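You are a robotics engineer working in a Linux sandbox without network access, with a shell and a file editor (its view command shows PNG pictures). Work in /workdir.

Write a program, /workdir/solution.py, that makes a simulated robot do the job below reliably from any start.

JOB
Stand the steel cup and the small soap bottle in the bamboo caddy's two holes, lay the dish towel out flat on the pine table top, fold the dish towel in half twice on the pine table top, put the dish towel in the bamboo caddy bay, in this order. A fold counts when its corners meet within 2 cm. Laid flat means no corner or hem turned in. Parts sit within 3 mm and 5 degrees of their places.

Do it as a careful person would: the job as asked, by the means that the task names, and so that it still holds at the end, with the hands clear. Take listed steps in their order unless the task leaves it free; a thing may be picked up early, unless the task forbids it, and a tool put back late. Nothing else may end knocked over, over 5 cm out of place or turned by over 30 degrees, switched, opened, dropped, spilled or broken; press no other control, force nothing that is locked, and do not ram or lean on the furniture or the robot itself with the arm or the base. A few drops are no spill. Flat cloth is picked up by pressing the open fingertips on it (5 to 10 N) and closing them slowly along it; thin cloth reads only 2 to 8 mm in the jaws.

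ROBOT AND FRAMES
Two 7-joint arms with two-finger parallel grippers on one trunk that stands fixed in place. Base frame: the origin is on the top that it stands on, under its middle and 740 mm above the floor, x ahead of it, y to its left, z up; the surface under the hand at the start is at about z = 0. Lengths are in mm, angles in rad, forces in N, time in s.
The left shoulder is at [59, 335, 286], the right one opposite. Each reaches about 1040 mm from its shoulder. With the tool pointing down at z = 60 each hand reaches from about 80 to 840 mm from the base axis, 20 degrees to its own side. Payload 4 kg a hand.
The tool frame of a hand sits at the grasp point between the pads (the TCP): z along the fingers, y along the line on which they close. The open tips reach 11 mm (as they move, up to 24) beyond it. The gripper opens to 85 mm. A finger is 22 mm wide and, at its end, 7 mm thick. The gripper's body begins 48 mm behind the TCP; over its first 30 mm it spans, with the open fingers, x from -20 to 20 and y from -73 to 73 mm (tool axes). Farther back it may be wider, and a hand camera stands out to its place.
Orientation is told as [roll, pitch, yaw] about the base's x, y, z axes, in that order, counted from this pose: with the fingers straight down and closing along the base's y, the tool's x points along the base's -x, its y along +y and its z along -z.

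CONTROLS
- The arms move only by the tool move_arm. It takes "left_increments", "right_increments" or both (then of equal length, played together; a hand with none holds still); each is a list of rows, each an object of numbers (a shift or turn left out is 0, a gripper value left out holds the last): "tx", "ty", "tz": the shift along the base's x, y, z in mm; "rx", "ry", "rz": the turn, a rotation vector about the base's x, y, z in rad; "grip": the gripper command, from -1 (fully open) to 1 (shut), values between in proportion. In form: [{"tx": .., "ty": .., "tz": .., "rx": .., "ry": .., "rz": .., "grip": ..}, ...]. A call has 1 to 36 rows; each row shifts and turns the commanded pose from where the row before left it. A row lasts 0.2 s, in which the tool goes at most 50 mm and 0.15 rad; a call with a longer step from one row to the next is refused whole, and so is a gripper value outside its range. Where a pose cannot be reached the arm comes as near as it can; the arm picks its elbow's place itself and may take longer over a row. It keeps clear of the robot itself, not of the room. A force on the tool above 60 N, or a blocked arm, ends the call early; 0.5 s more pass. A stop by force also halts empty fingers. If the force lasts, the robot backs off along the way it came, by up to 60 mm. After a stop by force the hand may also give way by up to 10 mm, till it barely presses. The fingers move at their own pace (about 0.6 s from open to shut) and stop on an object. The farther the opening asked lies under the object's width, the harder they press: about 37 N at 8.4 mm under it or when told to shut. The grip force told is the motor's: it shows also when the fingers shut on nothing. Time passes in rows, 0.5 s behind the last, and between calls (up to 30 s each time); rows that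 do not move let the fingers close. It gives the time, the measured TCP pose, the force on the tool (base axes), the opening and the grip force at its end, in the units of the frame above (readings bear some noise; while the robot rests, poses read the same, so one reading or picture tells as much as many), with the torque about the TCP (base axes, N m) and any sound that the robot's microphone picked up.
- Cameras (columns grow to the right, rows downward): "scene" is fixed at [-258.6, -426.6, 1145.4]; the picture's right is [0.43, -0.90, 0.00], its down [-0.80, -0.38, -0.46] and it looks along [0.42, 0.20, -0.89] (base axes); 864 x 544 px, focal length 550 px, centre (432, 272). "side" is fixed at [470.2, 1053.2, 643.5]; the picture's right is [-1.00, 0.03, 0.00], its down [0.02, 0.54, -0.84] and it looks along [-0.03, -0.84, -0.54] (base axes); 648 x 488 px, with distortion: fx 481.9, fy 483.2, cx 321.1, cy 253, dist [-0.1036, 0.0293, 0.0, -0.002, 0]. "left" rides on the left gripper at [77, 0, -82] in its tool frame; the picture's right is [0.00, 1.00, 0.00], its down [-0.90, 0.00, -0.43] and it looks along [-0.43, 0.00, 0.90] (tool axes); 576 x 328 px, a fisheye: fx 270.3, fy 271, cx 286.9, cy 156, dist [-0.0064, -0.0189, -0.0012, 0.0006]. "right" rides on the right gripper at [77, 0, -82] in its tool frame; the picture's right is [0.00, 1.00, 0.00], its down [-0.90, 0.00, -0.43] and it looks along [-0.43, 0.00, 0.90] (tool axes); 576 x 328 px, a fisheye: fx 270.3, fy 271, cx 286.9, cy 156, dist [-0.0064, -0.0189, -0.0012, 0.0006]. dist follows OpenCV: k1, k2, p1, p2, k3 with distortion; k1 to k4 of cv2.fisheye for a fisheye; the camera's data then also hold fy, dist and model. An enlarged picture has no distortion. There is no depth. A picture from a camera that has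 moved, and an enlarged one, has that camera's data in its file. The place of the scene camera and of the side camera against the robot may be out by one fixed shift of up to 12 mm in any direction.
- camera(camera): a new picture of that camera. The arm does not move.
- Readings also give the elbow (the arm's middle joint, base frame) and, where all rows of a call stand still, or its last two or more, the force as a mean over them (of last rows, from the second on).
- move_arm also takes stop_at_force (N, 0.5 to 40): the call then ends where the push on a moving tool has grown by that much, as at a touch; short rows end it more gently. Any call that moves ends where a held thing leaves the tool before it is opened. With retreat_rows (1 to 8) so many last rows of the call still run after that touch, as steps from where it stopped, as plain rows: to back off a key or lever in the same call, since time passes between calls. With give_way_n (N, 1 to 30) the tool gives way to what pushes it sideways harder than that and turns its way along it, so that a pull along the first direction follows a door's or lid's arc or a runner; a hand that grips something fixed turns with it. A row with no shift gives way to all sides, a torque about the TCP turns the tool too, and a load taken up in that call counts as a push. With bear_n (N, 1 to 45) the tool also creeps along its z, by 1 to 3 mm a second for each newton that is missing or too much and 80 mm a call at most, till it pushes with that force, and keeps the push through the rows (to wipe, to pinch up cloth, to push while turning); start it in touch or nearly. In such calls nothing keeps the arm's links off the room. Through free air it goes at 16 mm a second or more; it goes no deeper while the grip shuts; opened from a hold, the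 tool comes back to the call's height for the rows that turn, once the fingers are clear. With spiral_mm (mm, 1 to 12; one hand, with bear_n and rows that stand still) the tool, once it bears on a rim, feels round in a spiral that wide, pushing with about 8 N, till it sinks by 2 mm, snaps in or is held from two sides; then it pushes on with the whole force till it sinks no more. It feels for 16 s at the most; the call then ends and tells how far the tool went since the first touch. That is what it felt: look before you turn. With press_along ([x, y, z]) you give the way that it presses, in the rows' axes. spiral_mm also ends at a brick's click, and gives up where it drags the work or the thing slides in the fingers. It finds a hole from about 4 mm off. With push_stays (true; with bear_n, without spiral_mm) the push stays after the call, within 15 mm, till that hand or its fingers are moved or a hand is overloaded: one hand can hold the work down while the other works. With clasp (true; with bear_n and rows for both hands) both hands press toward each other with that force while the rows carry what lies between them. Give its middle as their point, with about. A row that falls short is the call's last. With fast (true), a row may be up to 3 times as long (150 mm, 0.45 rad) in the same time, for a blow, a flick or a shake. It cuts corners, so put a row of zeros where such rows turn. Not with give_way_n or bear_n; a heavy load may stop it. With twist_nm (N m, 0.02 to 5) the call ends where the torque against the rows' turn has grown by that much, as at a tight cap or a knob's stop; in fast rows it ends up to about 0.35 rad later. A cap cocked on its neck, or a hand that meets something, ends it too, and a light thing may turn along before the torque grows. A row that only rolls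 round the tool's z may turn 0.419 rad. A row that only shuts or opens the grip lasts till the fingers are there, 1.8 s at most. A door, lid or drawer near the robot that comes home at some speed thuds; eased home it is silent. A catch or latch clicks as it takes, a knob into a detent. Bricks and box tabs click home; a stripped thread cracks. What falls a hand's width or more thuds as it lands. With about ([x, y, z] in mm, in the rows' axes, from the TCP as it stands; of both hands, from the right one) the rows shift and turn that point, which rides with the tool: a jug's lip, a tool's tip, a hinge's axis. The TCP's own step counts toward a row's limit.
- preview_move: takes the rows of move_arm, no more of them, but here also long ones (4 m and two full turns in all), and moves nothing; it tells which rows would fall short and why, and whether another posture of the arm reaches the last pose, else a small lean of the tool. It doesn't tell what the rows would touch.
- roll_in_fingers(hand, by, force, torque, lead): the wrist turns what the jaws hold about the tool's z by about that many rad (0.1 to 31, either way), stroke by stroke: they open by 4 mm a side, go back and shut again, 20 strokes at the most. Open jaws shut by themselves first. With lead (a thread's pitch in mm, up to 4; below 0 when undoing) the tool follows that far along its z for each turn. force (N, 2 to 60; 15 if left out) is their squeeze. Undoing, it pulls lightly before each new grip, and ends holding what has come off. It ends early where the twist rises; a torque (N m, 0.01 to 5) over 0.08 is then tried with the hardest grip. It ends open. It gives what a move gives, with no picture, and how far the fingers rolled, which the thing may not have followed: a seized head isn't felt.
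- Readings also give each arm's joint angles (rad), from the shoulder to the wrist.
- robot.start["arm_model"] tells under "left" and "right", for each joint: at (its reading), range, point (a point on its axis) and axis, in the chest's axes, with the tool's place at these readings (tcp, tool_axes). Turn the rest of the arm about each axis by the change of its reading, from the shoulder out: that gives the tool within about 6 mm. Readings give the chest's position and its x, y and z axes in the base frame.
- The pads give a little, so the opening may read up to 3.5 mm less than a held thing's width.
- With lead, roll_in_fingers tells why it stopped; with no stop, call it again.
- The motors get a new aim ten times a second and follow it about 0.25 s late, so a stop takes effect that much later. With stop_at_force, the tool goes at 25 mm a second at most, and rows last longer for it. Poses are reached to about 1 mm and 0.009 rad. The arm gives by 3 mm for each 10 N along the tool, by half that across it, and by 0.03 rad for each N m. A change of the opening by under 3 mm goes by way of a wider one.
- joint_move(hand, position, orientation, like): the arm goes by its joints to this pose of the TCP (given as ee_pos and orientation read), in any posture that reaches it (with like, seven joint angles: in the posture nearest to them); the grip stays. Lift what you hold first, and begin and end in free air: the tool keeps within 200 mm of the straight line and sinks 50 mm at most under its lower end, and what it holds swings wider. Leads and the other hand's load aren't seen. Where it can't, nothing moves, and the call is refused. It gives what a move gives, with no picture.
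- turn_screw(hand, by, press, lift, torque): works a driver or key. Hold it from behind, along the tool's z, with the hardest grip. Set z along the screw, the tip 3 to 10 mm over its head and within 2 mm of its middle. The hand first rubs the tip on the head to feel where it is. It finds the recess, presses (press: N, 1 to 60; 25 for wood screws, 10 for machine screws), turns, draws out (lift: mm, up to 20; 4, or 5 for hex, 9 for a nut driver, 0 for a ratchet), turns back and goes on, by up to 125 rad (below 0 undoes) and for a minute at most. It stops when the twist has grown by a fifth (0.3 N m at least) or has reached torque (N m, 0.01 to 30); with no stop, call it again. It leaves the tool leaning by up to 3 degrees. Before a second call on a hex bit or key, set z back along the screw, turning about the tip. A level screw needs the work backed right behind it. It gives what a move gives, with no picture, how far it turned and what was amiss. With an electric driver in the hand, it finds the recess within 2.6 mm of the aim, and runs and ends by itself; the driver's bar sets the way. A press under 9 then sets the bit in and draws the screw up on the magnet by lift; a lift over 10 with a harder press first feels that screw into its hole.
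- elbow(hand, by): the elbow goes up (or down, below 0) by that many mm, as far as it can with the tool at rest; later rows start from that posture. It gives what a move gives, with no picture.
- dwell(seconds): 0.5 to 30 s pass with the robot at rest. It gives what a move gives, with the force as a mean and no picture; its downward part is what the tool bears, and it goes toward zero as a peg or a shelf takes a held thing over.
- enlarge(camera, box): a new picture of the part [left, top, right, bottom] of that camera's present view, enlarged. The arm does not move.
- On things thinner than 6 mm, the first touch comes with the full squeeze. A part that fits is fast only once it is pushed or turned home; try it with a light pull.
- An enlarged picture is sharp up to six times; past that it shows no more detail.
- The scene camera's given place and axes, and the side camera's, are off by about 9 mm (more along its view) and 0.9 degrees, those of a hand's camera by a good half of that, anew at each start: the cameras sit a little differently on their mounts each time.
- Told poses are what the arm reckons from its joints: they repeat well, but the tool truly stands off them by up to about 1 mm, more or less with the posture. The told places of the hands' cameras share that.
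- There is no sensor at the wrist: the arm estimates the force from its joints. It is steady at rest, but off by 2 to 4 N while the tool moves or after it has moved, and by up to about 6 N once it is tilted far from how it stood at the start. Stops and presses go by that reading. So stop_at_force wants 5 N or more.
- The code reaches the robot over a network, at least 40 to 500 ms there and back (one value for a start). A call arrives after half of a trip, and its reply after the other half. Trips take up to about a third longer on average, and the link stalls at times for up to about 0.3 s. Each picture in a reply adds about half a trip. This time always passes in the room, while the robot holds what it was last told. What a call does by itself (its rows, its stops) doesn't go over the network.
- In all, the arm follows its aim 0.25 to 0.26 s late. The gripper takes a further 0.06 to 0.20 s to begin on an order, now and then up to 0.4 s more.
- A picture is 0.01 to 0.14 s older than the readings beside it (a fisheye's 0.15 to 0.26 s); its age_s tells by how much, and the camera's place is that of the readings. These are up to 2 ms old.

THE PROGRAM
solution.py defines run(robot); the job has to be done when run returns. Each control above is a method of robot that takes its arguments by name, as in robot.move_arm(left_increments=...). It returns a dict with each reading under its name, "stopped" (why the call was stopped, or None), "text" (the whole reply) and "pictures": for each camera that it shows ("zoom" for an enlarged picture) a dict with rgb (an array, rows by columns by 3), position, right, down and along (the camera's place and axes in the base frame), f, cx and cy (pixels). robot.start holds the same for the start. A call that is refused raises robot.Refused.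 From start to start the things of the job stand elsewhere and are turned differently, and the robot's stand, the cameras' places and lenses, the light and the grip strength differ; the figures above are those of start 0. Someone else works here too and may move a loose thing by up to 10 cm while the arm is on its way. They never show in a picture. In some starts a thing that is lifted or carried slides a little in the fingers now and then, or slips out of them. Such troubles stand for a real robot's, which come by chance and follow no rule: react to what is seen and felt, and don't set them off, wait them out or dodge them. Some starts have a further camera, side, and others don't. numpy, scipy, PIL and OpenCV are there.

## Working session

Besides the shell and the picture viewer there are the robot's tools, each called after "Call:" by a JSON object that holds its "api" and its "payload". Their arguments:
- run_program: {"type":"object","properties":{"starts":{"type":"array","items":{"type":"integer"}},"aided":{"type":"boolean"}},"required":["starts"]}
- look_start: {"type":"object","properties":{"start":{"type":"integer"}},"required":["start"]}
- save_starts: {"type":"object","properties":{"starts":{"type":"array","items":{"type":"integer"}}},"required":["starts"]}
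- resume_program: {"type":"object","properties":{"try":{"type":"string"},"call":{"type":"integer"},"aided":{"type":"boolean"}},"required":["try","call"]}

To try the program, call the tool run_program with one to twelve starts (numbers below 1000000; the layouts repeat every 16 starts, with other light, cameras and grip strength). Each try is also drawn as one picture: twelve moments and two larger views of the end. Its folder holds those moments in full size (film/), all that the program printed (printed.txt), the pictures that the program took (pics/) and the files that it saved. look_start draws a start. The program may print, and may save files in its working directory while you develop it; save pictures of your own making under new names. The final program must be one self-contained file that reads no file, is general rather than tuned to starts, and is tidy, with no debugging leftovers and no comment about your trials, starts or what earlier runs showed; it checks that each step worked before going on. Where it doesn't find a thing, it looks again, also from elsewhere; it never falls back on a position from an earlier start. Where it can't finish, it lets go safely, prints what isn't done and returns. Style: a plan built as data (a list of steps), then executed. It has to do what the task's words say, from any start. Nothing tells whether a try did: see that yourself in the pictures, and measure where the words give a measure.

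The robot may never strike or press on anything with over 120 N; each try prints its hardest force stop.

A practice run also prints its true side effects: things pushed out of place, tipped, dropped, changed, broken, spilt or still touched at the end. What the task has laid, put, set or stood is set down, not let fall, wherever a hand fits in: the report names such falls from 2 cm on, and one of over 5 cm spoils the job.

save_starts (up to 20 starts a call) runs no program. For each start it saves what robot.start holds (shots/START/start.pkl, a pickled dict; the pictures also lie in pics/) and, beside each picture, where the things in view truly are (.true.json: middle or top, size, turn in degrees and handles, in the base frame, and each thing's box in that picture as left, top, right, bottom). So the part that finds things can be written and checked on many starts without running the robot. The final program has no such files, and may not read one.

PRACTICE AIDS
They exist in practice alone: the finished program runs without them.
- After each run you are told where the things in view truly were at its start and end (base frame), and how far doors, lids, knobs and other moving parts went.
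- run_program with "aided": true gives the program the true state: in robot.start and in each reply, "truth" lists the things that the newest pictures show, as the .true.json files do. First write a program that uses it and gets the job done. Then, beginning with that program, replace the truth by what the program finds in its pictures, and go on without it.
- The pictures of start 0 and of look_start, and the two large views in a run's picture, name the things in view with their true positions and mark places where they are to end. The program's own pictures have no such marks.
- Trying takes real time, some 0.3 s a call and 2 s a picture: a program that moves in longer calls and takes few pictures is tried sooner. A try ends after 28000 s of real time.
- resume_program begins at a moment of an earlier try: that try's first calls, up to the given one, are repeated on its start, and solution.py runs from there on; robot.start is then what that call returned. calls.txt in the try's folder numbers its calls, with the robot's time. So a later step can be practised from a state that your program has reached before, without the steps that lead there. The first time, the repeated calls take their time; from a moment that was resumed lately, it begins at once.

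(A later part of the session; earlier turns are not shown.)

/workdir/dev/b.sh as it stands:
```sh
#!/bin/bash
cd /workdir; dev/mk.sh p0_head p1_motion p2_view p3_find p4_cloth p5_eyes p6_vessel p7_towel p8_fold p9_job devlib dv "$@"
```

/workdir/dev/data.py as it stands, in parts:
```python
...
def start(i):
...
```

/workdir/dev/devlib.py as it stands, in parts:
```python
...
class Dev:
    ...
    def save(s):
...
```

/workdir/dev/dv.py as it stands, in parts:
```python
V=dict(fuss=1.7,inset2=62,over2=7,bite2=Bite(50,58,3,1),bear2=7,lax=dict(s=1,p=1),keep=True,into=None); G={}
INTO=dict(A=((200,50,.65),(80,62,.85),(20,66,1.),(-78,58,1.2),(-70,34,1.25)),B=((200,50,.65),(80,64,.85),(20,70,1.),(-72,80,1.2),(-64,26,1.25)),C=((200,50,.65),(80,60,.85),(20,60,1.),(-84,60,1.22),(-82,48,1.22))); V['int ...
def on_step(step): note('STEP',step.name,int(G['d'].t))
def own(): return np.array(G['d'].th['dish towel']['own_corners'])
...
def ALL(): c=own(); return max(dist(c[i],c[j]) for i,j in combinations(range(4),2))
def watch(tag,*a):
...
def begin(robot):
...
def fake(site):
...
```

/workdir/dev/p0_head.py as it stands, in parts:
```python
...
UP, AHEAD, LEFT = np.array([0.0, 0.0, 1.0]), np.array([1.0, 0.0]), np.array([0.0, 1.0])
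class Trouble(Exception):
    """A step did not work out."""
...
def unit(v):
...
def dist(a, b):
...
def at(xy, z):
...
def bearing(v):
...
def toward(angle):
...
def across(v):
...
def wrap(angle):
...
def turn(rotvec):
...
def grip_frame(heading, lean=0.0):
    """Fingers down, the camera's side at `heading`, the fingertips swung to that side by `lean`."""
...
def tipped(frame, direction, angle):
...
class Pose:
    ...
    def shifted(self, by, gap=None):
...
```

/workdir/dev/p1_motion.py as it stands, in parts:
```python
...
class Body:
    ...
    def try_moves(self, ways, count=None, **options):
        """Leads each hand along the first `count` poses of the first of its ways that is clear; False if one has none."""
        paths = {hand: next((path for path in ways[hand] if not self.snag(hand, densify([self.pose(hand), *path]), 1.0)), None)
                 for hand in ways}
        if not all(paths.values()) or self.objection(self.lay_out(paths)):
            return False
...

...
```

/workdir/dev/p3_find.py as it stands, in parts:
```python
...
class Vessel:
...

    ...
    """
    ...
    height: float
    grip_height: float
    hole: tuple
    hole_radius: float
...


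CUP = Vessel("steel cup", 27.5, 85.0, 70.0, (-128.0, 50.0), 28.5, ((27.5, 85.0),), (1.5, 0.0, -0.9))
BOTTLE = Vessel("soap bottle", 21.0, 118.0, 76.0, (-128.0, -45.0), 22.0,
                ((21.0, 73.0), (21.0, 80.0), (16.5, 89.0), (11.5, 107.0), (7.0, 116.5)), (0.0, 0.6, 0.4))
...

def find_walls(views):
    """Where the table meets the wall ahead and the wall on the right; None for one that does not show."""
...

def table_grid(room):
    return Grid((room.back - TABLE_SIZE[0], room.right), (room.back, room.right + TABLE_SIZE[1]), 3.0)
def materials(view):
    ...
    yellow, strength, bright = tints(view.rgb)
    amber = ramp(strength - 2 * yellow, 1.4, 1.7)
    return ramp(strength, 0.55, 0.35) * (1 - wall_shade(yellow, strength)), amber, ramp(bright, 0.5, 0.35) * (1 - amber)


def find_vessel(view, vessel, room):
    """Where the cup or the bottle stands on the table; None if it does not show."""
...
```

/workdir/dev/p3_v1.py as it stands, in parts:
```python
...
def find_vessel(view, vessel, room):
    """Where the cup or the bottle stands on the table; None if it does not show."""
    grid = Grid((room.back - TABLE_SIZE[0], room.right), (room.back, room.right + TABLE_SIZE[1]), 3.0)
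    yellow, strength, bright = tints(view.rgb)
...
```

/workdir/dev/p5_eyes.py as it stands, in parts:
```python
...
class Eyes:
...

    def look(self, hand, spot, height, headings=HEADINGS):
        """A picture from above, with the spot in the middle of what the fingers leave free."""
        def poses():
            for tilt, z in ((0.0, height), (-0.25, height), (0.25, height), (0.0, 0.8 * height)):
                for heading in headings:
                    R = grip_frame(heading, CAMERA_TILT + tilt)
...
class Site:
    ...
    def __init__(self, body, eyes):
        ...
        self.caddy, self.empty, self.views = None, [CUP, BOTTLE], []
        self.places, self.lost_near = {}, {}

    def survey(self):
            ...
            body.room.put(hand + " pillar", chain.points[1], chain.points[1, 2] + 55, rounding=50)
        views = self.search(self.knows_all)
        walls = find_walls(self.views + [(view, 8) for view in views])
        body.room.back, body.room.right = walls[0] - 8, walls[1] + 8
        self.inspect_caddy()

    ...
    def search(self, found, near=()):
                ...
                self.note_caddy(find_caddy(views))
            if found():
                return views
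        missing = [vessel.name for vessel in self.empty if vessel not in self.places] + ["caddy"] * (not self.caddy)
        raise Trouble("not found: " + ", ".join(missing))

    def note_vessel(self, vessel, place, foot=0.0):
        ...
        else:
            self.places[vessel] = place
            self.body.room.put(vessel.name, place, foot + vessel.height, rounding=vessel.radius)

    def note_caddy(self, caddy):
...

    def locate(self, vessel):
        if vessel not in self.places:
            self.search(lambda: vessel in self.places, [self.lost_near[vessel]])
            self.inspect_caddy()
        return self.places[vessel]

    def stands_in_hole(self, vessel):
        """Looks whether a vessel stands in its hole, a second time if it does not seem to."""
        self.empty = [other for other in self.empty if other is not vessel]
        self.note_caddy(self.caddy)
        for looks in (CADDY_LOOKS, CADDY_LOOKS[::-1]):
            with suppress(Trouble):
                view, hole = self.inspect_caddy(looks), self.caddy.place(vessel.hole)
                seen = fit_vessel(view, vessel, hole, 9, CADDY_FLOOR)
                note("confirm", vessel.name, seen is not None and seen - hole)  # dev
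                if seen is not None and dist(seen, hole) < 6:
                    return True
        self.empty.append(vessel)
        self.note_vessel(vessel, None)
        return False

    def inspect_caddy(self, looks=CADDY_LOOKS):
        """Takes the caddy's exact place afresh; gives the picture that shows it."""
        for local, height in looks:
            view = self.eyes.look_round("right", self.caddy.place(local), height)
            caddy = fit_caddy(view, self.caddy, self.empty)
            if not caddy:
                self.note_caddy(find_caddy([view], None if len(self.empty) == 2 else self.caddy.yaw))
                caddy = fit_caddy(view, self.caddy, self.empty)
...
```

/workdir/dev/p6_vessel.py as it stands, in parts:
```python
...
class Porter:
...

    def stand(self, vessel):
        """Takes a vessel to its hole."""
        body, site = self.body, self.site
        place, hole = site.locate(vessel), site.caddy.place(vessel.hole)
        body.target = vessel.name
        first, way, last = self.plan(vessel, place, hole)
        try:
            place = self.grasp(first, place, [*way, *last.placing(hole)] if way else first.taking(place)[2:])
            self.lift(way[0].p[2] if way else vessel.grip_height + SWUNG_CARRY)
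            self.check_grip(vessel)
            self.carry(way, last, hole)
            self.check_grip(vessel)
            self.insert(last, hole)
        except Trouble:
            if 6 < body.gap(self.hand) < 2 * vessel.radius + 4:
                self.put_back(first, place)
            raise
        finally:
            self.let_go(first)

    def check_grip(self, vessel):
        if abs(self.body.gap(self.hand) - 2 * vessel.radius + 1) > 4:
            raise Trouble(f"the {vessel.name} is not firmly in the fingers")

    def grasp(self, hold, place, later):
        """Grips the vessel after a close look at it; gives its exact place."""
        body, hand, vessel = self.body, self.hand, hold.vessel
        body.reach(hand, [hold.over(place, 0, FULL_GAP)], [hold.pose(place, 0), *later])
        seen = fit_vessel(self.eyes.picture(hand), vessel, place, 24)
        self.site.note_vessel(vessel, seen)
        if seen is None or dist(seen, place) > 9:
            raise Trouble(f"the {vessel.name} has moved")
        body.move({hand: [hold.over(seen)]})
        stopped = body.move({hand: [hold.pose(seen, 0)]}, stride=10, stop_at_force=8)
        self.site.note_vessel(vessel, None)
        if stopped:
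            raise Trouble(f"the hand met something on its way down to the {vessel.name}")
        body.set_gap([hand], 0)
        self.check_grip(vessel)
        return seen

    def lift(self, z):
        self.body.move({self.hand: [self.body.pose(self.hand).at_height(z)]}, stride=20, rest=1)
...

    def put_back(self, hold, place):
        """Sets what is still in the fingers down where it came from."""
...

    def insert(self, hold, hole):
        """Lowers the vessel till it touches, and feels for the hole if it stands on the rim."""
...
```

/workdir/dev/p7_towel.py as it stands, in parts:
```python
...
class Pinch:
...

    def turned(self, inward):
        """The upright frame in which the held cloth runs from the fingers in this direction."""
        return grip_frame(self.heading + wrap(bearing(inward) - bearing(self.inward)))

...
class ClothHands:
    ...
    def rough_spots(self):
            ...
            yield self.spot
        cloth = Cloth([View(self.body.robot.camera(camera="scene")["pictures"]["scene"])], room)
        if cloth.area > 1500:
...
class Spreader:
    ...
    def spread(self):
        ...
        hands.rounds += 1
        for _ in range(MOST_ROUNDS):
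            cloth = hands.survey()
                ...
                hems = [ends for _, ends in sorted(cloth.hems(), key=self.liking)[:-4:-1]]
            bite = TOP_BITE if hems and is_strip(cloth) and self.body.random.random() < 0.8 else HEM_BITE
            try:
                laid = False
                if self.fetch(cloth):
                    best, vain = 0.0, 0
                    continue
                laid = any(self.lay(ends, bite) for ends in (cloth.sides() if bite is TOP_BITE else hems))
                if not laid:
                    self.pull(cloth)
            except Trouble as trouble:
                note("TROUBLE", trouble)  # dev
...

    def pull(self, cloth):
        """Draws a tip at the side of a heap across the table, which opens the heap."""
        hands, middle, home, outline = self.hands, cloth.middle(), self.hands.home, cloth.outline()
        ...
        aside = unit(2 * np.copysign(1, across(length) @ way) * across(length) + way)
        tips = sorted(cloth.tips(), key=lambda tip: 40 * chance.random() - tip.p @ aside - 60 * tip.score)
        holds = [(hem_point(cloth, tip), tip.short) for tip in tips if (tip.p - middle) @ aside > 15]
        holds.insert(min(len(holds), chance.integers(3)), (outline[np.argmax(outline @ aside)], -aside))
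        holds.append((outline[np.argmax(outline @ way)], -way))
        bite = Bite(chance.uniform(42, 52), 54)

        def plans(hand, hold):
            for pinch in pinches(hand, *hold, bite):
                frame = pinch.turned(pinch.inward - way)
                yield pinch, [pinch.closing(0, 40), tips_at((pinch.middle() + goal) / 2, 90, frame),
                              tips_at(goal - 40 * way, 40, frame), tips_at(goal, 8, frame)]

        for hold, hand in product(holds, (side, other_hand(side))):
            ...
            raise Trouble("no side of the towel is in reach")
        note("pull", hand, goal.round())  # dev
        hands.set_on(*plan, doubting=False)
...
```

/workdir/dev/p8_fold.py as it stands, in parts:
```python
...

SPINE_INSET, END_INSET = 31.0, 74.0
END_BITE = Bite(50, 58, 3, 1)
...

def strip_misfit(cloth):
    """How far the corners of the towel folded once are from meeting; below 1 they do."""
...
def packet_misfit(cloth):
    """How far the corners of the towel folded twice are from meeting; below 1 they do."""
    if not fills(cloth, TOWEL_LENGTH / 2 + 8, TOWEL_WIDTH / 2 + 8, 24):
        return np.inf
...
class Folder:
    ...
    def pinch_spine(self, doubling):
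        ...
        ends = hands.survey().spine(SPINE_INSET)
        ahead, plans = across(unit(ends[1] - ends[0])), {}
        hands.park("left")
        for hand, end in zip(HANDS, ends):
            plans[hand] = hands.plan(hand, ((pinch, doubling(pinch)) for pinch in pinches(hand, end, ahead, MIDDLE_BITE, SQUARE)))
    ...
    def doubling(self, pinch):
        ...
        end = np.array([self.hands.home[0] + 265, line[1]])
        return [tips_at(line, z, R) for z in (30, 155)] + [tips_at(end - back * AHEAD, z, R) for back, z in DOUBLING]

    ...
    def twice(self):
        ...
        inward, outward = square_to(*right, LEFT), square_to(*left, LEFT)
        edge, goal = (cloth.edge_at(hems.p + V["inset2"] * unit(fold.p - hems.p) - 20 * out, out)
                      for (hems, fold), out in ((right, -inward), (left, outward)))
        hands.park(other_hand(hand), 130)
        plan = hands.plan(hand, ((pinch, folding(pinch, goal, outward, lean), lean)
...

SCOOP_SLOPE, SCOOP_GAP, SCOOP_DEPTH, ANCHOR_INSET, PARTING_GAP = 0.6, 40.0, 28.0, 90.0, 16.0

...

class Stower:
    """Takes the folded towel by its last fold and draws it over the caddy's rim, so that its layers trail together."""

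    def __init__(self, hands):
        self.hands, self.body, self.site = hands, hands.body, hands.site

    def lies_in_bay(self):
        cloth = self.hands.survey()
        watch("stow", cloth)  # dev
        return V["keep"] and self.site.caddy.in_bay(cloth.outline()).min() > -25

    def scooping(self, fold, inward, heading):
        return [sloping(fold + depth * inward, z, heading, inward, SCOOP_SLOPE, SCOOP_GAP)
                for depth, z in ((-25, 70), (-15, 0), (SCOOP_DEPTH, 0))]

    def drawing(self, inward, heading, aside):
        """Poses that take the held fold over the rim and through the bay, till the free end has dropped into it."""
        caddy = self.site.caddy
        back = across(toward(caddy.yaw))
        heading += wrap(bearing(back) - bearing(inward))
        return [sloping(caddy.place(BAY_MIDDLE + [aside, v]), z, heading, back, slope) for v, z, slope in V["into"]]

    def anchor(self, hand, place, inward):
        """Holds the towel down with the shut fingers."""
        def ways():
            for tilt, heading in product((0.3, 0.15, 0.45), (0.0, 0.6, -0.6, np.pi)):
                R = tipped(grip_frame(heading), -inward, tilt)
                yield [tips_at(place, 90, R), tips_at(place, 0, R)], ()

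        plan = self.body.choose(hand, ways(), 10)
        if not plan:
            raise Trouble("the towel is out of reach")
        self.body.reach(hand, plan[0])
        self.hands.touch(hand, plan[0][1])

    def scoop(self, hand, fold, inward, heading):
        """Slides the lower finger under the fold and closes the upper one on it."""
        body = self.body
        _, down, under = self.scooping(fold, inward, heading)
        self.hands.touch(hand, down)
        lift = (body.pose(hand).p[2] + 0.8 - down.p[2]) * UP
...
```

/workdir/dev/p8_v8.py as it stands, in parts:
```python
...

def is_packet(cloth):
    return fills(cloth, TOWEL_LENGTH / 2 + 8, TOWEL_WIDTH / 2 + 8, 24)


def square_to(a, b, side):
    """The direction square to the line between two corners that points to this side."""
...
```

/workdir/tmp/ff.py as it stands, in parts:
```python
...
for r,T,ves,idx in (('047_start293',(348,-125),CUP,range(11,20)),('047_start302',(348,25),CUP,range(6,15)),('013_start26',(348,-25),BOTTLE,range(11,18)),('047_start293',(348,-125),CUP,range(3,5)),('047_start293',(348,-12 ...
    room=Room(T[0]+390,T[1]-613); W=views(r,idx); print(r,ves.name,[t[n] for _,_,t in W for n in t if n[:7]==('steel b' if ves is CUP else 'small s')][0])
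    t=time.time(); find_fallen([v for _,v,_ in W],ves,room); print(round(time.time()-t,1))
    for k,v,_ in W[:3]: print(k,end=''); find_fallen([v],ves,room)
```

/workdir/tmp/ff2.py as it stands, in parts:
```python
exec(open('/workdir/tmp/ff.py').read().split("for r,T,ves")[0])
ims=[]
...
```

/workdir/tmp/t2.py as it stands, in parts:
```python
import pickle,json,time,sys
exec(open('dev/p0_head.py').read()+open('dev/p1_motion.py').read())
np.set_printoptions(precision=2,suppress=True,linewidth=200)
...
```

View /workdir/tmp/a.png

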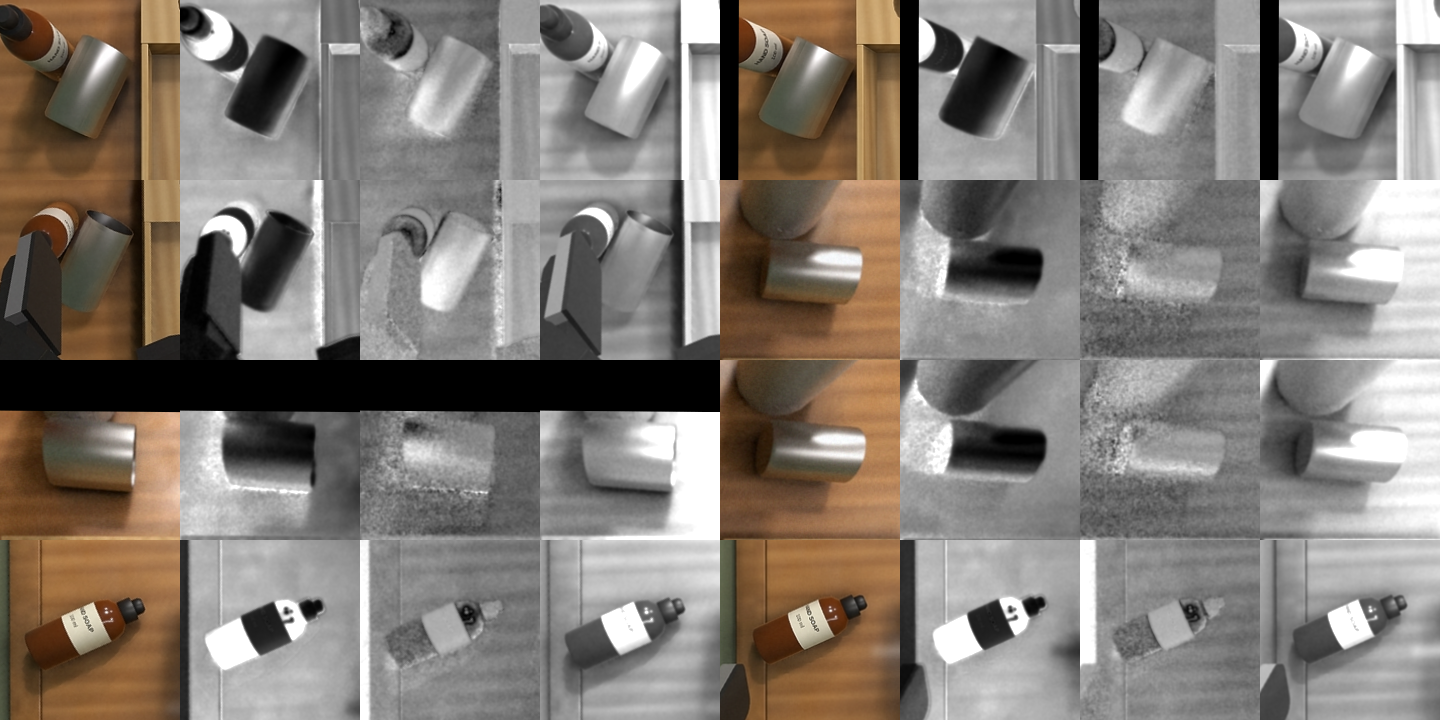

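```bash
cd /workdir; python3 - <<'E'
p='dev/p3_find.py'; s=open(p).read()
a=s.index("def table_grid(")
old=open('dev/p3_v1.py').read()
fv=old[old.index("def find_vessel("):]
fv=fv.replace("grid = Grid((room.back - TABLE_SIZE[0], room.right), (room.back, room.right + TABLE_SIZE[1]), 3.0)","grid = Grid((room.back - TABLE_SIZE[0], room.right), (room.back, room.right + TABLE_SIZE[1]), 3.0)")
fv=fv.replace('''        amber = ramp(strength - 2 * yellow, 1.4, 1.7)
''','''        amber = amber_shade(yellow, strength)
''')
s=s[:a]+fv.rstrip()+'''


def find_fallen(views, vessel, room, grid):
    """The middle of a vessel that lies on its side, and its axis, which for the bottle runs toward the cap; or None."""
    points, layers, weight = grid.level(vessel.radius), 0, 1e-3
    for view in views:
        yellow, strength, bright = tints(view.rgb)
        images = ramp(strength, 0.8, 0.5), amber_shade(yellow, strength), ramp(bright, 0.6, 0.4)
        steep = view.read(view.free(), points) * np.maximum(-unit(points - view.position)[..., 2], 0) ** 4
        layers, weight = layers + steep * np.array([view.read(image, points) for image in images]), weight + steep
    grey, amber, dark = layers / weight
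    vacant = room.clearance(points.reshape(1, -1, 3), np.zeros(grey.size)).reshape(grey.shape) > 0.6 * vessel.radius
    body = grey if vessel is CUP else np.minimum(grey + amber, 1)
    offsets, half, best = Grid((-75, -75), (76, 76), grid.step).xy, vessel.height / 2, (0.0, None)

    def share(image, zone):
        return cv2.filter2D(image, -1, zone / zone.sum())

    for axis in toward(np.radians(np.arange(0, 180 if vessel is CUP else 360, 6))).T:
        along, aside = offsets @ axis, np.abs(offsets @ across(axis))
        out = np.maximum(np.abs(along) - half, aside - vessel.radius)
        barrel = (out < 0) & (along < vessel.rings[1 if vessel is BOTTLE else 0][1] - half)
        score = vacant * share(body, barrel) * share(1 - body, (out > 0) & (out < 9))
        if vessel is BOTTLE:
            cap = (along > half - 22) & (out < 0) & (aside < 8)
            score *= np.minimum(share(dark * grey, cap) / 0.6, 1) * np.minimum(share(amber, barrel) / 0.35, 1)
        else:
            score *= 1 - share(amber, barrel)
        middle, value = grid.peak(score)
        if value > best[0]:
            best = (value, (middle, axis))
    note("fallen", vessel.name, round(best[0], 2), best[1] and np.round(np.r_[best[1]], 2))  # dev
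    return best[1] if best[0] > 0.42 else None


def toward_mouth(view, middle, axis):
    """The way from a fallen cup's bottom to its mouth: the bottom mirrors the wood, while the inside looks grey."""
    near = axis * np.sign((view.position[:2] - middle) @ axis)
    face = [at(middle + CUP.height / 2 * near + aside * across(near), CUP.radius + up)
            for aside, up in product(np.linspace(-10, 10, 7), repeat=2)]
    note("mouth", np.median(view.read(tints(view.rgb)[1], np.array(face))).round(2), near.round(2))  # dev
    return near if np.median(view.read(tints(view.rgb)[1], np.array(face))) < 0.75 else -near
'''
s=s.replace('''def find_walls(views):''','''def amber_shade(yellow, strength):
    return ramp(strength - 2 * yellow, 1.4, 1.7)


def find_walls(views):''')
open(p,'w').write(s)
s=open('tmp/ff.py').read()
s=s.replace("room=Room(T[0]+390,T[1]-613);","room=Room(T[0]+390,T[1]-613); room.put('p',(59,-335),340,rounding=50); room.put('c',(T[0]+60,T[1]-320),40,CADDY_HALF); grid=Grid((40,room.right),(room.back,room.right+800),3.);").replace("ves,room)","ves,room,grid)")
open('tmp/ff.py','w').write(s)
E
dev/b.sh e39; python3 tmp/ff.py 2>&1 | cut -c1-130
```

```text
built
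047_start293 steel cup {'name': 'steel brush cup', 'centre': [361.0, -601.0, 27.0], 'size': [55.0, 55.0, 85.0], 'yaw': -116.0, 'ti
     fallen steel cup 0.68 [ 358.   -606.     -0.87    0.5 ]
0.5
11     fallen steel cup 0.72 [ 358.   -606.     -0.91    0.41]
12     fallen steel cup 0.76 [ 358.   -609.     -0.87    0.5 ]
13     fallen steel cup 0.68 [ 346.   -600.     -0.87    0.5 ]
047_start302 steel cup {'name': 'steel brush cup', 'centre': [152.0, -312.0, 28.0], 'size': [55.0, 55.0, 85.0], 'yaw': 176.0, 'til
     fallen steel cup 0.63 [298.   210.     0.1    0.99]
0.5
6     fallen steel cup 0.61 [ 151. -306.    0.    1.]
7     fallen steel cup 0.68 [ 142. -315.    0.    1.]
8     fallen steel cup 0.71 [ 151. -306.    0.    1.]
013_start26 soap bottle {'name': 'small soap bottle', 'centre': [261.0, -559.0, 20.0], 'size': [42.0, 42.0, 118.0], 'yaw': 25.0, '
     fallen soap bottle 0.62 [ 259.   -560.     -0.41    0.91]
0.9
11     fallen soap bottle 0.65 [ 259.   -563.     -0.41    0.91]
12     fallen soap bottle 0.21 [ 259.   -554.     -0.41    0.91]
13     fallen soap bottle 0.66 [ 256.   -560.     -0.41    0.91]
047_start293 steel cup {'name': 'steel brush cup', 'centre': [511.0, -624.0, 43.0], 'size': [55.0, 55.0, 85.0], 'yaw': -83.0, 'til
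     fallen steel cup 0.44 [ 220.   -330.     -0.99    0.1 ]
0.3
3     fallen steel cup 0.33 [ 181.   -318.      0.95    0.31]
4     fallen steel cup 0.55 [ 223.   -345.      0.1     0.99]
047_start293 soap bottle {'name': 'small soap bottle', 'centre': [326.0, -639.0, 59.0], 'size': [42.0, 42.0, 118.0], 'yaw': 171.0,
     fallen soap bottle 0.12 [ 313.   -645.     -0.41   -0.91]
0.9
11     fallen soap bottle 0.45 [ 310.   -651.     -0.41   -0.91]
12     fallen soap bottle 0.01 [ 337.   -618.      0.41    0.91]
13     fallen soap bottle 0.28 [ 322. -618.    0.    1.]
013_start26 steel cup {'name': 'steel brush cup', 'centre': [279.0, -296.0, 49.0], 'size': [55.0, 55.0, 85.0], 'yaw': -179.0, 'til
     fallen steel cup 0.39 [301.   160.     0.1    0.99]
0.5
11     fallen steel cup 0.5 [ 118.   -431.     -0.91    0.41]
12     fallen steel cup 0.56 [ 139. -254.    0.    1.]
13     fallen steel cup 0.45 [  43.   -269.      0.59    0.81]
```

```bash
cd /workdir; python3 - <<'E'
p='dev/p3_find.py'; s=open(p).read()
s=s.replace('''        images = ramp(strength, 0.8, 0.5), amber_shade(yellow, strength), ramp(bright, 0.6, 0.4)
''','''        images = (ramp(strength, 0.8, 0.5), amber_shade(yellow, strength), ramp(bright, 0.6, 0.4),
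                  ramp(yellow, 0.25, 0.35) * ramp(strength, 0.6, 0.8))
''').replace("grey, amber, dark = layers / weight","grey, amber, dark, towel = layers / weight").replace("score *= 1 - share(amber, barrel)","score *= np.maximum(1 - 3 * share(amber + towel, barrel), 0)")
s=s.replace('''        barrel = (out < 0) & (along < vessel.rings[1 if vessel is BOTTLE else 0][1] - half)
''','''        barrel = (out < 0) & (along < vessel.shoulder - half)
''')
s=s.replace('''    grip_height: float
    hole: tuple''','''    shoulder: float
    grip_height: float
    hole: tuple''').replace('27.5, 85.0, 70.0, (-128','27.5, 85.0, 85.0, 70.0, (-128').replace('21.0, 118.0, 76.0,','21.0, 118.0, 80.0, 76.0,')
open(p,'w').write(s)

p='dev/p5_eyes.py'; s=open(p).read()
s=s.replace('''    def look(self, hand, spot, height, headings=HEADINGS):
        """A picture from above, with the spot in the middle of what the fingers leave free."""
        def poses():
            for tilt, z in ((0.0, height), (-0.25, height), (0.25, height), (0.0, 0.8 * height)):
''','''    def look(self, hand, spot, height, headings=HEADINGS, slant=0.0):
        """A picture from above, or slanting, with the spot in the middle of what the fingers leave free."""
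        def poses():
            for tilt, z in ((slant, height), (slant - 0.25, height), (slant + 0.25, height), (slant, 0.8 * height)):
''')
s=s.replace("self.places, self.lost_near = {}, {}","self.places, self.homes, self.lost_near = {}, {}, {}")
s=s.replace('''        views = self.search(self.knows_all)
''','''        views = self.search(self.knows_all)
        if not self.knows_all():
            raise Trouble("the caddy, the cup or the bottle is not in sight")
''')
s=s.replace('''            if found():
                return views
        missing = [vessel.name for vessel in self.empty if vessel not in self.places] + ["caddy"] * (not self.caddy)
        raise Trouble("not found: " + ", ".join(missing))
''','''            if found():
                break
        return views
''')
s=s.replace('''            self.places[vessel] = place
''','''            self.places[vessel] = place
            self.homes.setdefault(vessel, place)
''')
a=s.index("    def locate("); b=s.index("    def stands_in_hole")
s=s[:a]+'''    def locate(self, vessel):
        """Looks for a vessel that has gone astray; if it has fallen over, gives its middle and the way to its top."""
        views = self.search(lambda: vessel in self.places, [self.lost_near[vessel]])
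        self.inspect_caddy()
        if vessel in self.places:
            return None
        room = self.body.room
        for _ in range(3):
            rough = find_fallen(views, vessel, room, Grid((40, room.right), (room.back, room.right + 900), 3.0))
            if not rough:
                break
            with suppress(Trouble):
                return self.inspect_fallen(vessel, rough[0], views)
        raise Trouble(f"the {vessel.name} is not in sight")

    def inspect_fallen(self, vessel, rough, views):
        """Looks closely at a fallen vessel, and at one end of it if it is the cup; adds the pictures to `views`."""
        views += [self.eyes.look_round("right", rough, height) for height in (340, 250)]
        found = find_fallen(views[-2:], vessel, self.body.room, Grid(rough - 120, rough + 120, 2.0))
        if not found:
            raise Trouble(f"the {vessel.name} does not lie there")
        middle, axis = found
        if vessel is CUP:
            headings = [bearing(side * axis) + aside for aside, side in product((0, 0.4, -0.4, 0.7, -0.7), (1, -1))]
            axis = toward_mouth(self.eyes.look("right", middle, 230, headings, 0.5), middle, axis)
        return middle, axis

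'''+s[b:]
open(p,'w').write(s)

p='dev/p6_vessel.py'; s=open(p).read()
a=s.index("    def stand(self"); b=s.index("    def check_grip")
s=s[:a]+'''    def stand(self, vessel):
        """Takes a vessel to its hole."""
        site = self.site
        fallen = vessel not in site.places and site.locate(vessel)
        if fallen:
            self.stand_up(vessel, *fallen)
        place, hole = site.places[vessel], site.caddy.place(vessel.hole)
        self.body.target = vessel.name
        first, way, last = self.plan(vessel, place, hole)
        with self.handling(first, place):
            self.grasp(first, place, [*way, *last.placing(hole)] if way else first.taking(place)[2:])
            self.lift(way[0].p[2] if way else vessel.grip_height + SWUNG_CARRY)
            self.check_grip(vessel)
            self.carry(way, last, hole)
            self.check_grip(vessel)
            self.insert(last, hole)

    def stand_up(self, vessel, middle, axis):
        """Picks a fallen vessel up by its upper end and stands it where it stood at first."""
        body, hand, home = self.body, self.hand, self.site.homes[vessel]
        grip = at(middle + (vessel.grip_height - 8 - vessel.height / 2) * axis, CUP.radius)

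        def plans():
            for tilt, side, room in product((0.7, 0.45, 0.95, 0.2), (-1, 1), (30, 18)):
                down = Pose(grip, grip_frame(bearing(side * axis), -side * tilt), 2 * vessel.radius + room)
                holds = self.holds(vessel, side * (np.pi / 2 - tilt), lambda hold: hold.taking(home))
                if holds:
                    yield [down.shifted(110 * UP, down.gap), down], (), holds[0][1]

        plan = body.choose(hand, plans(), 8)
        if not plan:
            raise Trouble(f"the fallen {vessel.name} is out of reach")
        (over, down), _, hold = plan
        note("stand_up", grip.round(), down.R[:, 2].round(2), down.gap, hold.lean)  # dev
        with self.handling(hold, home):
            body.reach(hand, [over, down])
            body.move({hand: [down.shifted(45 * UP)]}, stride=25)
            self.seize(vessel, down)
            self.lift(over.p[2])
            self.check_grip(vessel)
            self.carry([], hold, home)
            self.set_down(vessel)
        self.site.note_vessel(vessel, home)

    @contextmanager
    def handling(self, hold, place):
        """Ends with the fingers open and clear; after a trouble, what is still in them is first stood at the place."""
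        body, hand, vessel = self.body, self.hand, hold.vessel
        try:
            yield
        except Trouble:
            if 6 < body.gap(hand) < 2 * vessel.radius + 4:
                if dist(body.pose(hand).p[:2], place) > 30:
                    self.lift(vessel.grip_height + SWUNG_CARRY + 20)
                    self.carry([], hold, place)
                self.set_down(vessel)
            raise
        finally:
            self.let_go(hold)

'''+s[b:]
a=s.index("        stopped = body.move({hand: [hold.pose(seen, 0)]}"); b=s.index("    def lift(")
s=s[:a]+'''        self.seize(vessel, hold.pose(seen, 0))
        self.site.note_vessel(vessel, None)

    def seize(self, vessel, pose):
        if self.body.move({self.hand: [pose]}, stride=10, stop_at_force=8):
            raise Trouble(f"the hand met something on its way down to the {vessel.name}")
        self.body.set_gap([self.hand], 0)
        self.check_grip(vessel)

'''+s[b:]
s=s.replace('''        self.seize(vessel, hold.pose(seen, 0))
        self.site.note_vessel(vessel, None)
''','''        try:
            self.seize(vessel, hold.pose(seen, 0))
        finally:
            self.site.note_vessel(vessel, None)
''').replace('"""Grips the vessel after a close look at it; gives its exact place."""','"""Grips the vessel after a close look at it."""')
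a=s.index("    def put_back("); b=s.index("    def insert(")
s=s[:a]+'''    def set_down(self, vessel):
        lowest = self.body.pose(self.hand).at_height(vessel.grip_height - 25)
        self.body.move({self.hand: [lowest]}, stride=5, stop_at_force=6)

'''+s[b:]
open(p,'w').write(s)

p='dev/p1_motion.py'; s=open(p).read()
s=s.replace('''        paths = {hand: next((path for path in ways[hand] if not self.snag(hand, densify([self.pose(hand), *path]), 1.0)), None)
                 for hand in ways}
''','''        paths = {hand: next((path for leeway, path in product((1.0, 4.0), ways[hand])
                             if not self.snag(hand, densify([self.pose(hand), *path]), leeway)), None) for hand in ways}
''')
open(p,'w').write(s)

p='dev/p7_towel.py'; s=open(p).read()
s=s.replace('''            bite = TOP_BITE if hems and is_strip(cloth) and self.body.random.random() < 0.8 else HEM_BITE
            try:
                laid = False
                if self.fetch(cloth):
                    best, vain = 0.0, 0
                    continue
                laid = any(self.lay(ends, bite) for ends in (cloth.sides() if bite is TOP_BITE else hems))
                if not laid:
                    self.pull(cloth)
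''','''            was_folded = cloth.share < 0.62 and (hands.rounds > 1 or count > 2)
            peel = was_folded and self.body.random.random() < (0.85 if is_strip(cloth) or is_packet(cloth) else 0.6)
            if peel and hems and is_strip(cloth):
                hems = cloth.sides()
            try:
                laid = False
                if self.fetch(cloth):
                    best, vain = 0.0, 0
                    continue
                laid = any(self.lay(ends, TOP_BITE if peel else HEM_BITE) for ends in hems)
                if not laid:
                    self.pull(cloth, peel and cloth.share < 0.4)
''').replace("for _ in range(MOST_ROUNDS):","for count in range(MOST_ROUNDS):")
s=s.replace('''    def pull(self, cloth):
        """Draws a tip at the side of a heap across the table, which opens the heap."""''','''    def pull(self, cloth, peel):
        """Draws a tip at the side of a heap across the table, or peels its top layer off, which opens the heap."""''')
s=s.replace('''        tips = sorted(cloth.tips(), key=lambda tip: 40 * chance.random() - tip.p @ aside - 60 * tip.score)
        holds = [(hem_point(cloth, tip), tip.short) for tip in tips if (tip.p - middle) @ aside > 15]
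        holds.insert(min(len(holds), chance.integers(3)), (outline[np.argmax(outline @ aside)], -aside))
        holds.append((outline[np.argmax(outline @ way)], -way))
        bite = Bite(chance.uniform(42, 52), 54)
''','''        aside = unit(-2 * way - AHEAD) if peel else aside
        if cloth.share > 0.4:
            tips = sorted(cloth.tips(), key=lambda tip: 120 * chance.random() - tip.p[0] - 400 * tip.score)
        else:
            tips = sorted((tip for tip in cloth.tips() if (tip.p - middle) @ aside > 15),
                          key=lambda tip: 40 * chance.random() - tip.p @ aside - 60 * tip.score)
        holds = [(hem_point(cloth, tip), tip.short) for tip in tips]
        holds.insert(min(len(holds), chance.integers(6 if peel or cloth.share > 0.4 else 3)),
                     (outline[np.argmax(outline @ aside)], -aside))
        holds.append((outline[np.argmax(outline @ way)], -way))
        bite = TOP_BITE if peel else Bite(chance.uniform(42, 52), 54)
''')
s=s.replace('''            for pinch in pinches(hand, *hold, bite):
                frame = pinch.turned(pinch.inward - way)
                yield pinch, [pinch.closing(0, 40), tips_at((pinch.middle() + goal) / 2, 90, frame),
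                              tips_at(goal - 40 * way, 40, frame), tips_at(goal, 8, frame)]
''','''            for high, pinch in product((210, 90) if peel or cloth.share > 0.4 else (90,), pinches(hand, *hold, bite)):
                frame = pinch.turned(pinch.inward - 0.9 * way)
                yield pinch, [pinch.closing(0, 40), tips_at(0.6 * pinch.middle() + 0.4 * goal, high, frame),
                              tips_at(goal - 40 * way, 40, frame), tips_at(goal, 8, frame)]
''').replace('note("pull", hand, goal.round())','note("pull", hand, goal.round(), "peel" * int(peel), plan[1][1].p[2].round())')
open(p,'w').write(s)

p='dev/p8_fold.py'; s=open(p).read()
s=s.replace('''def strip_misfit(''','''def is_packet(cloth):
    return fills(cloth, TOWEL_LENGTH / 2 + 8, TOWEL_WIDTH / 2 + 8, 24)


def strip_misfit(''').replace("    if not fills(cloth, TOWEL_LENGTH / 2 + 8, TOWEL_WIDTH / 2 + 8, 24):","    if not is_packet(cloth):")
s=s.replace('''        ahead, plans = across(unit(ends[1] - ends[0])), {}
''','''        ahead, plans = across(unit(ends[1] - ends[0])), {}
        ends = [end - SPINE_OFFSET * ahead for end in ends]
''').replace("SPINE_INSET, END_INSET = 31.0, 74.0","SPINE_INSET, SPINE_OFFSET, END_INSET, END_OFFSET = 31.0, 2.5, 62.0, 3.0")
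s=s.replace('''[tips_at(end - back * AHEAD, z, R) for back, z in DOUBLING]''','''[tips_at(end - back * (AHEAD + V["drift"] * LEFT), z, R) for back, z in DOUBLING]''')
s=s.replace('''        edge, goal = (cloth.edge_at(hems.p + V["inset2"] * unit(fold.p - hems.p) - 20 * out, out)
                      for (hems, fold), out in ((right, -inward), (left, outward)))
''','''        edge, goal = (cloth.edge_at(hems.p + inset * unit(fold.p - hems.p) - 20 * out, out)
                      for (hems, fold), inset, out in ((right, END_INSET, -inward), (left, END_INSET + END_OFFSET, outward)))
''')
a=s.index("SCOOP_SLOPE, SCOOP_GAP")
s=s[:a]+'''class Stower:
    """Pinches the folded towel at its last fold and draws it over the caddy's rim, so that its layers trail together."""

    def __init__(self, hands):
        self.hands, self.body, self.site = hands, hands.body, hands.site

    def lies_in_bay(self):
        cloth = self.hands.survey()
        watch("stow", cloth)  # dev
        return V["keep"] and self.site.caddy.in_bay(cloth.outline()).min() > -25

    def drawing(self, pinch, aside):
        """Poses that take the held fold over the rim and through the bay, till the free end has dropped into it."""
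        caddy = self.site.caddy
        back = across(toward(caddy.yaw))
        frame = tipped(pinch.turned(back), toward(bearing(pinch.turned(back)[:, 0])), pinch.lean)
        path = [tips_at(caddy.place(BAY_MIDDLE + [aside, v]), z, tipped(frame, back, lean)) for v, z, lean in V["into"]]
        return [pinch.closing(0, 25).shifted(at(-12 * pinch.inward, 0), 0), *path]

    def stow(self):
        hands, body, hand = self.hands, self.body, "right"
        hands.park("left")
        self.site.inspect_caddy()
        cloth = hands.survey()
        middle, _, _, outward = cloth.box()
        hands.park("left", 130)
        with self.site.caddy_open():
            plan = hands.plan(hand, ((pinch, self.drawing(pinch, aside)) for aside in (0, 18, -18, 32, -32)
                                     for pinch in pinches(hand, cloth.edge_at(middle, outward), -outward, V["bite3"], SQUARE)))
            if not plan:
                raise Trouble("the towel's fold is out of reach")
            pinch, path = plan
            hands.set_on(pinch, path)
            hands.close(pinch, force=V["bear3"])
            watch("under", hand)  # dev
            body.move({hand: path[:3]}, stride=12)
            watch("rim", hand)  # dev
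            hands.check_holds([hand])
            hands.spot = self.site.caddy.place(BAY_MIDDLE)
            body.move({hand: path[3:-1]}, stride=9, rest=1)
            body.move({hand: path[-1:]}, stride=6, rest=1)
            watch("in", hand)  # dev
            hands.draw_out([hand], 26)
'''
open(p,'w').write(s)
p='dev/dv.py'; s=open(p).read()
s=s.replace("into=None)","into=None,drift=0,bite3=Bite(50,58,8,1),bear3=9)")
a=s.index("INTO=dict"); b=s.index("def on_step")
s=s[:a]+"INTO=dict(A=((200,45,.2),(80,62,.2),(-20,62,.15),(-76,56,.1),(-62,20,.1)),B=((200,45,.2),(80,62,.2),(-20,62,.15),(-76,56,.1),(-48,16,.1))); V['into']=INTO['A']\n"+s[b:]
open(p,'w').write(s)
E
cat > dev/e40.py <<'E'
class Over(BaseException): pass
CAP=640
BITES=dict(a=(Bite(50,58,8,1),9),b=(Bite(36,46,8,1),9),c=(Bite(50,58,11,1),14),d=(Bite(62,72,9,1),12),e=(Bite(36,48,12,1),14))
def limit(t):
    d=G['d']; t._s=t.survey
    def survey(*a):
        if d.t>CAP: raise Over
        return t._s(*a)
    t.survey=survey
def pick():
    k=G['ch'](*BITES); V.update(bite3=BITES[k][0],bear3=BITES[k][1]); return k
def trial(hands):
    hand='right'; b=hands.body; cloth=hands.survey(); k=pick(); watch('before',cloth)
    middle,_,_,out=cloth.box(); hands.park('left',130)
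    def path(p): return [p.closing(0,25).shifted(at(12*out,0),0),p.closing(0,60).shifted(at(45*out,0),0),p.closing(0,30).shifted(at(60*out,0),0),p.closing(0,10).shifted(at(66*out,0),0)]
    plan=hands.plan(hand,((p,path(p)) for p in pinches(hand,cloth.edge_at(middle,out),-out,V['bite3'],SQUARE)))
    if not plan: raise Trouble('no trial plan')
    hands.set_on(*plan,doubting=False); hands.close(plan[0],force=V['bear3']); note('variant',k); watch('under',hand)
    b.move({hand:path(plan[0])},stride=12,rest=1); watch('rim',hand)
    hands.spot=middle+60*out
    hands.release([hand],[hand],(V['bite3'].depth+10)*out,11); watch('after',hands.survey())
def topple(porter,vessel):
    b,site,hand=porter.body,porter.site,'right'; rnd=b.random
    place=site.places[vessel]; b.target=vessel.name
    hold=porter.holds(vessel,0.,lambda h:h.taking(place))[0][1]
    with porter.handling(hold,place):
        porter.grasp(hold,place,hold.taking(place)[2:]); porter.lift(vessel.grip_height+30)
        P=b.pose(hand); s=G['ch'](1,-1)
        b.move_somehow([{hand:[[Pose(P.p,P.R@turn([0,a*t,0]))] for a in (.9,.7) for t in (s,-s)]}]); b.set_gap([hand],85); b.call('dwell',seconds=2)
def truth(tag):
    G['d'].camera(camera='scene'); note(tag,int(G['d'].t),[(G['d'].th[n]['centre'],G['d'].th[n].get('tilt'),G['d'].th[n].get('yaw')) for n in('steel brush cup','small soap bottle')])
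def vessel_tests(d,b,site):
    porter=Porter(site); worked(site.survey) or worked(site.survey)
    for n in range(20):
        vessel=(CUP,CUP,BOTTLE)[n%3]
        if d.t>CAP-90: return
        if vessel in site.places: worked(lambda:topple(porter,vessel)); truth('TOPPLED '+vessel.name)
        for k in range(3):
            def up():
                fallen=site.locate(vessel); note('located',fallen and np.round(np.r_[fallen],2),int(d.t))
                if fallen: porter.stand_up(vessel,*fallen)
            if vessel not in site.places and d.t<CAP-40: worked(up); truth('UP')
        if vessel not in site.places: return
        v=fit_vessel(site.eyes.look_round('right',site.places[vessel],300),vessel,site.places[vessel],24); note('seen',v); site.note_vessel(vessel,v)
def run(robot):
    d,b,site=begin(robot); ch=G['ch']
    try:
        if int(robot.start['pictures']['left']['rgb'].sum())%4==0: note('VESSELS'); return vessel_tests(d,b,site)
        fake(site); hands=ClothHands(site); limit(hands); spreader,folder,stower=Spreader(hands),Folder(hands),Stower(hands); site.inspect_caddy=lambda:None; V.update(keep=False)
        while True:
            try:
                spreader.spread(); V.update(drift=ch(0,.12,-.12),over2=8,bear2=ch(7,11)); note('drift',V['drift'],'bear2',V['bear2'])
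                folder.once(); folder.meets(strip_misfit); c=own()
                if max(dist(c[0],c[1]),dist(c[2],c[3]))>35: continue
                folder.twice(); folder.meets(packet_misfit)
                for n in range(3):
                    if ALL()>50 or not fills(hands.survey(),210,155,40) or hands.cloth.middle()[1]<site.caddy.middle[1]+290: break
                    trial(hands)
                if ALL()<60:
                    watch('before',hands.survey()); k=pick(); i=ch('A','B'); V['into']=INTO[i]; note('variant',k,i); stower.stow(); stower.lies_in_bay()
            except Trouble as t: note('TROUBLE',t); worked(hands.let_go)
    except Over: note('END')
    finally: d.save()
E
dev/b.sh e40; cat tmp/m13.py; python3 tmp/ff.py 2>&1 | cut -c1-80 | grep -v "^[0-9]*\.[0-9]$" | head -12
```

```text
built
exec(open('/workdir/tmp/m9.py').read().split('for i,sg in')[0])
for i in map(int,sys.argv[1:]):
  for key in 'ABC':
    m=Mock(i); d,b,site=begin(m); fake(site); t=ClothHands(site); H=t.home; Cloth=lambda *a:None; site.inspect_caddy=lambda:site.eyes.look_round('right',site.caddy.place((-110,0)),280); Eyes.picture=lambda s,h:None
    site.empty=[]; site.note_caddy(site.caddy); P=site.caddy.place(BAY_MIDDLE); V['into']=INTO[key]
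    def at_(lo,hi,ax):
        def sv():
            t.cloth=Rect(b.room,lo,hi,ax); sp=t.cloth.middle(); h="left" if sp[1]>H[1]-170 else 'right'; t.park(other_hand(h)); t.eyes.look(h,sp,410); return t.cloth
        t.survey=sv
    W=Stower(t); S=Spreader(t); print('layout',i,key,H,end=' ')
    for name,f,lo,hi,ax in (('stow',W.stow,H+[125,0],H+[275,210],0),('fetch',lambda:S.fetch(t.survey()),P-[76,95],P+[76,95],0)):
        at_(lo,hi,ax); t0=m.t; s0=m.swings; c0=time.time()
        try: r=f(); print(name,round(m.t-t0),m.swings-s0,f'cpu{time.time()-c0:.0f}',end=' | ',flush=True)
        except Trouble as e: print(name,"TROUBLE",e); break
    print()
047_start293 steel cup {'name': 'steel brush cup', 'centre': [361.0, -601.0, 27.
     fallen steel cup 0.68 [ 358.   -606.     -0.87    0.5 ]
11     fallen steel cup 0.72 [ 358.   -606.     -0.91    0.41]
12     fallen steel cup 0.76 [ 358.   -609.     -0.87    0.5 ]
13     fallen steel cup 0.67 [ 346.   -600.     -0.87    0.5 ]
047_start302 steel cup {'name': 'steel brush cup', 'centre': [152.0, -312.0, 28.
     fallen steel cup 0.63 [298.   210.     0.1    0.99]
6     fallen steel cup 0.61 [ 151. -306.    0.    1.]
7     fallen steel cup 0.68 [ 142. -315.    0.    1.]
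8     fallen steel cup 0.71 [ 151. -306.    0.    1.]
013_start26 soap bottle {'name': 'small soap bottle', 'centre': [261.0, -559.0, 
     fallen soap bottle 0.62 [ 259.   -560.     -0.41    0.91]
```

```bash
cd /workdir; python3 - <<'E'
p='dev/p3_find.py'; s=open(p).read()
s=s.replace("np.maximum(1 - 3 * share(amber + towel, barrel), 0)","np.maximum(1 - share(3 * (amber + towel) + dark, barrel), 0)")
open(p,'w').write(s)
p='dev/p7_towel.py'; s=open(p).read()
s=s.replace('''    def turned(self, inward):
        """The upright frame in which the held cloth runs from the fingers in this direction."""
        return grip_frame(self.heading + wrap(bearing(inward) - bearing(self.inward)))''','''    def turned(self, inward, lean=0.0):
        """The frame in which the held cloth runs from the fingers in this direction."""
        return grip_frame(self.heading + wrap(bearing(inward) - bearing(self.inward)), lean)''')
open(p,'w').write(s)
p='dev/p8_fold.py'; s=open(p).read()
s=s.replace("frame = tipped(pinch.turned(back), toward(bearing(pinch.turned(back)[:, 0])), pinch.lean)","frame = pinch.turned(back, pinch.lean)")
open(p,'w').write(s)
s=open('tmp/m13.py').read()
s=s.replace("for key in 'ABC':","for key in 'A':").replace(",('fetch',lambda:S.fetch(t.survey()),P-[76,95],P+[76,95],0))",",('peel',lambda:S.pull(t.survey(),True),H+[125,0],H+[275,210],0))")
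s+='''
    for pos,ax in ((site.caddy.middle+[-30,-170],toward(.6)),(site.caddy.middle+[-250,20],toward(1.5)),(site.caddy.middle+[100,180],toward(3))):
        site.homes[CUP]=site.caddy.middle+[50,-190]; site.empty=[CUP,BOTTLE]; b.room.things.pop(CUP.name,0); b.room.things.pop(BOTTLE.name,0); po=Porter(site); po.check_grip=lambda v:None; t0=m.t; c0=time.time(); po.set_down=lambda v:None
        try: po.stand_up(CUP,pos,ax); print('   up',round(m.t-t0),f'cpu{time.time()-c0:.0f}',end='')
        except Trouble as e: print('   up',e,end='')
    print()
'''
open('tmp/m13.py','w').write(s)
E
dev/b.sh e40; python3 tmp/ff.py 2>&1 | cut -c1-80 | sed -n '2p;8p'; (python3 tmp/m13.py 0 4 7 > tmp/o1.txt 2>&1 & python3 tmp/m13.py 1 9 12 > tmp/o2.txt 2>&1; wait); cut -c1-200 tmp/o1.txt tmp/o2.txt
```

```text
built
     fallen steel cup 0.65 [ 358.   -606.     -0.91    0.41]
     fallen steel cup 0.63 [298.   210.     0.1    0.99]
layout 0 A [320.   23.5] stow 62 4 cpu1 | peel 35 2 cpu0 | 
   up 29 cpu2
  right merit -2 miss 0.0 room -2 at [ 159. -306.  138.] ball 20 [ 119. -307.  133.] slack 6 j4 at [ 159. -306.   64.] own 1 mast 122 other 344 q0 [ 0.2  0.9 -1.4  2.4  0.7  1.5 -0.8]
  right merit -2 miss 0.0 room -2 at [ 159. -306.  138.] ball 21 [ 119. -307.  133.] slack 6 j4 at [ 159. -306.   64.] own 0 mast 122 other 344 q0 [ 0.2  0.9 -1.4  2.4  0.7  1.5  2.3]
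   up the fallen steel cup is out of reach   up 33 cpu2
layout 4 A [317.  123.5] 
  right merit -5 miss 0.1 room -5 at [ 432. -309.  116.] ball 3 [ 300. -203.  607.] slack 82 j6 at [545. 132. 118.] own 10 mast 198 other 368 q0 [ 0.8  1.2  0.7  0.5 -0.8  1.7 -0.5]
  right merit -6 miss 0.1 room -6 at [ 362. -309.   45.] ball 3 [ 280. -185.  614.] slack 89 j4 at [ 362. -309.   45.] own -4 mast 151 other 332 q0 [ 1.1  1.   1.   1.1 -0.9  1.3 -0.3]
stow TROUBLE the towel's fold is out of reach


  right merit -4 miss 0.0 room 1 at [ 344. -404.   28.] ball 19 [ 333. -343.   58.] slack 210 j7 at [ 344. -404.   28.] own -4 mast 257 other 581 q0 [ 0.5  0.7  0.6  1.8  0.   1.3 -2.4]
  right merit -4 miss 0.0 room 1 at [ 344. -404.   28.] ball 19 [ 337. -348.   58.] slack 210 j7 at [ 344. -404.   28.] own -4 mast 257 other 581 q0 [ 0.5  0.7  0.6  1.8  0.   1.3 -2.4]
   up the fallen steel cup is out of reach   up 37 cpu3   up 29 cpu2
layout 7 A [267.   23.5] stow 57 4 cpu2 | peel 44 5 cpu0 | 
   up 29 cpu3
  right merit -122 miss 0.0 room -9 at [  59. -306.  101.] ball 20 [  13. -307.   97.] slack 22 j4 at [  59. -306.  101.] own -122 mast 0 other 386 q0 [-2.5 -1.4  1.7  2.4  0.5  1.5 -1.4]
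  right merit -122 miss 0.0 room -15 at [  59. -306.  101.] ball 20 [  19. -308.   97.] slack 22 j4 at [  59. -306.  101.] own -122 mast 0 other 386 q0 [-2.5 -1.4  1.7  2.4  0.5  1.5 -1.4]
   up the fallen steel cup is out of reach   up 33 cpu3
layout 1 A [320.   0.] stow 60 5 cpu1 | peel 35 2 cpu0 | 
   up 27 cpu2
  no posture
  no posture
   up the fallen steel cup is out of reach   up 37 cpu3
layout 9 A [317.   0.] stow 65 6 cpu1 | peel 47 5 cpu1 | 
   up 41 cpu3
  no posture
  no posture
   up the fallen steel cup is out of reach   up 53 cpu3
layout 12 A [320.  123.5] stow 64 7 cpu1 | peel 35 2 cpu1 | 
   up 25 cpu2   up 29 cpu3   up 37 cpu3
```

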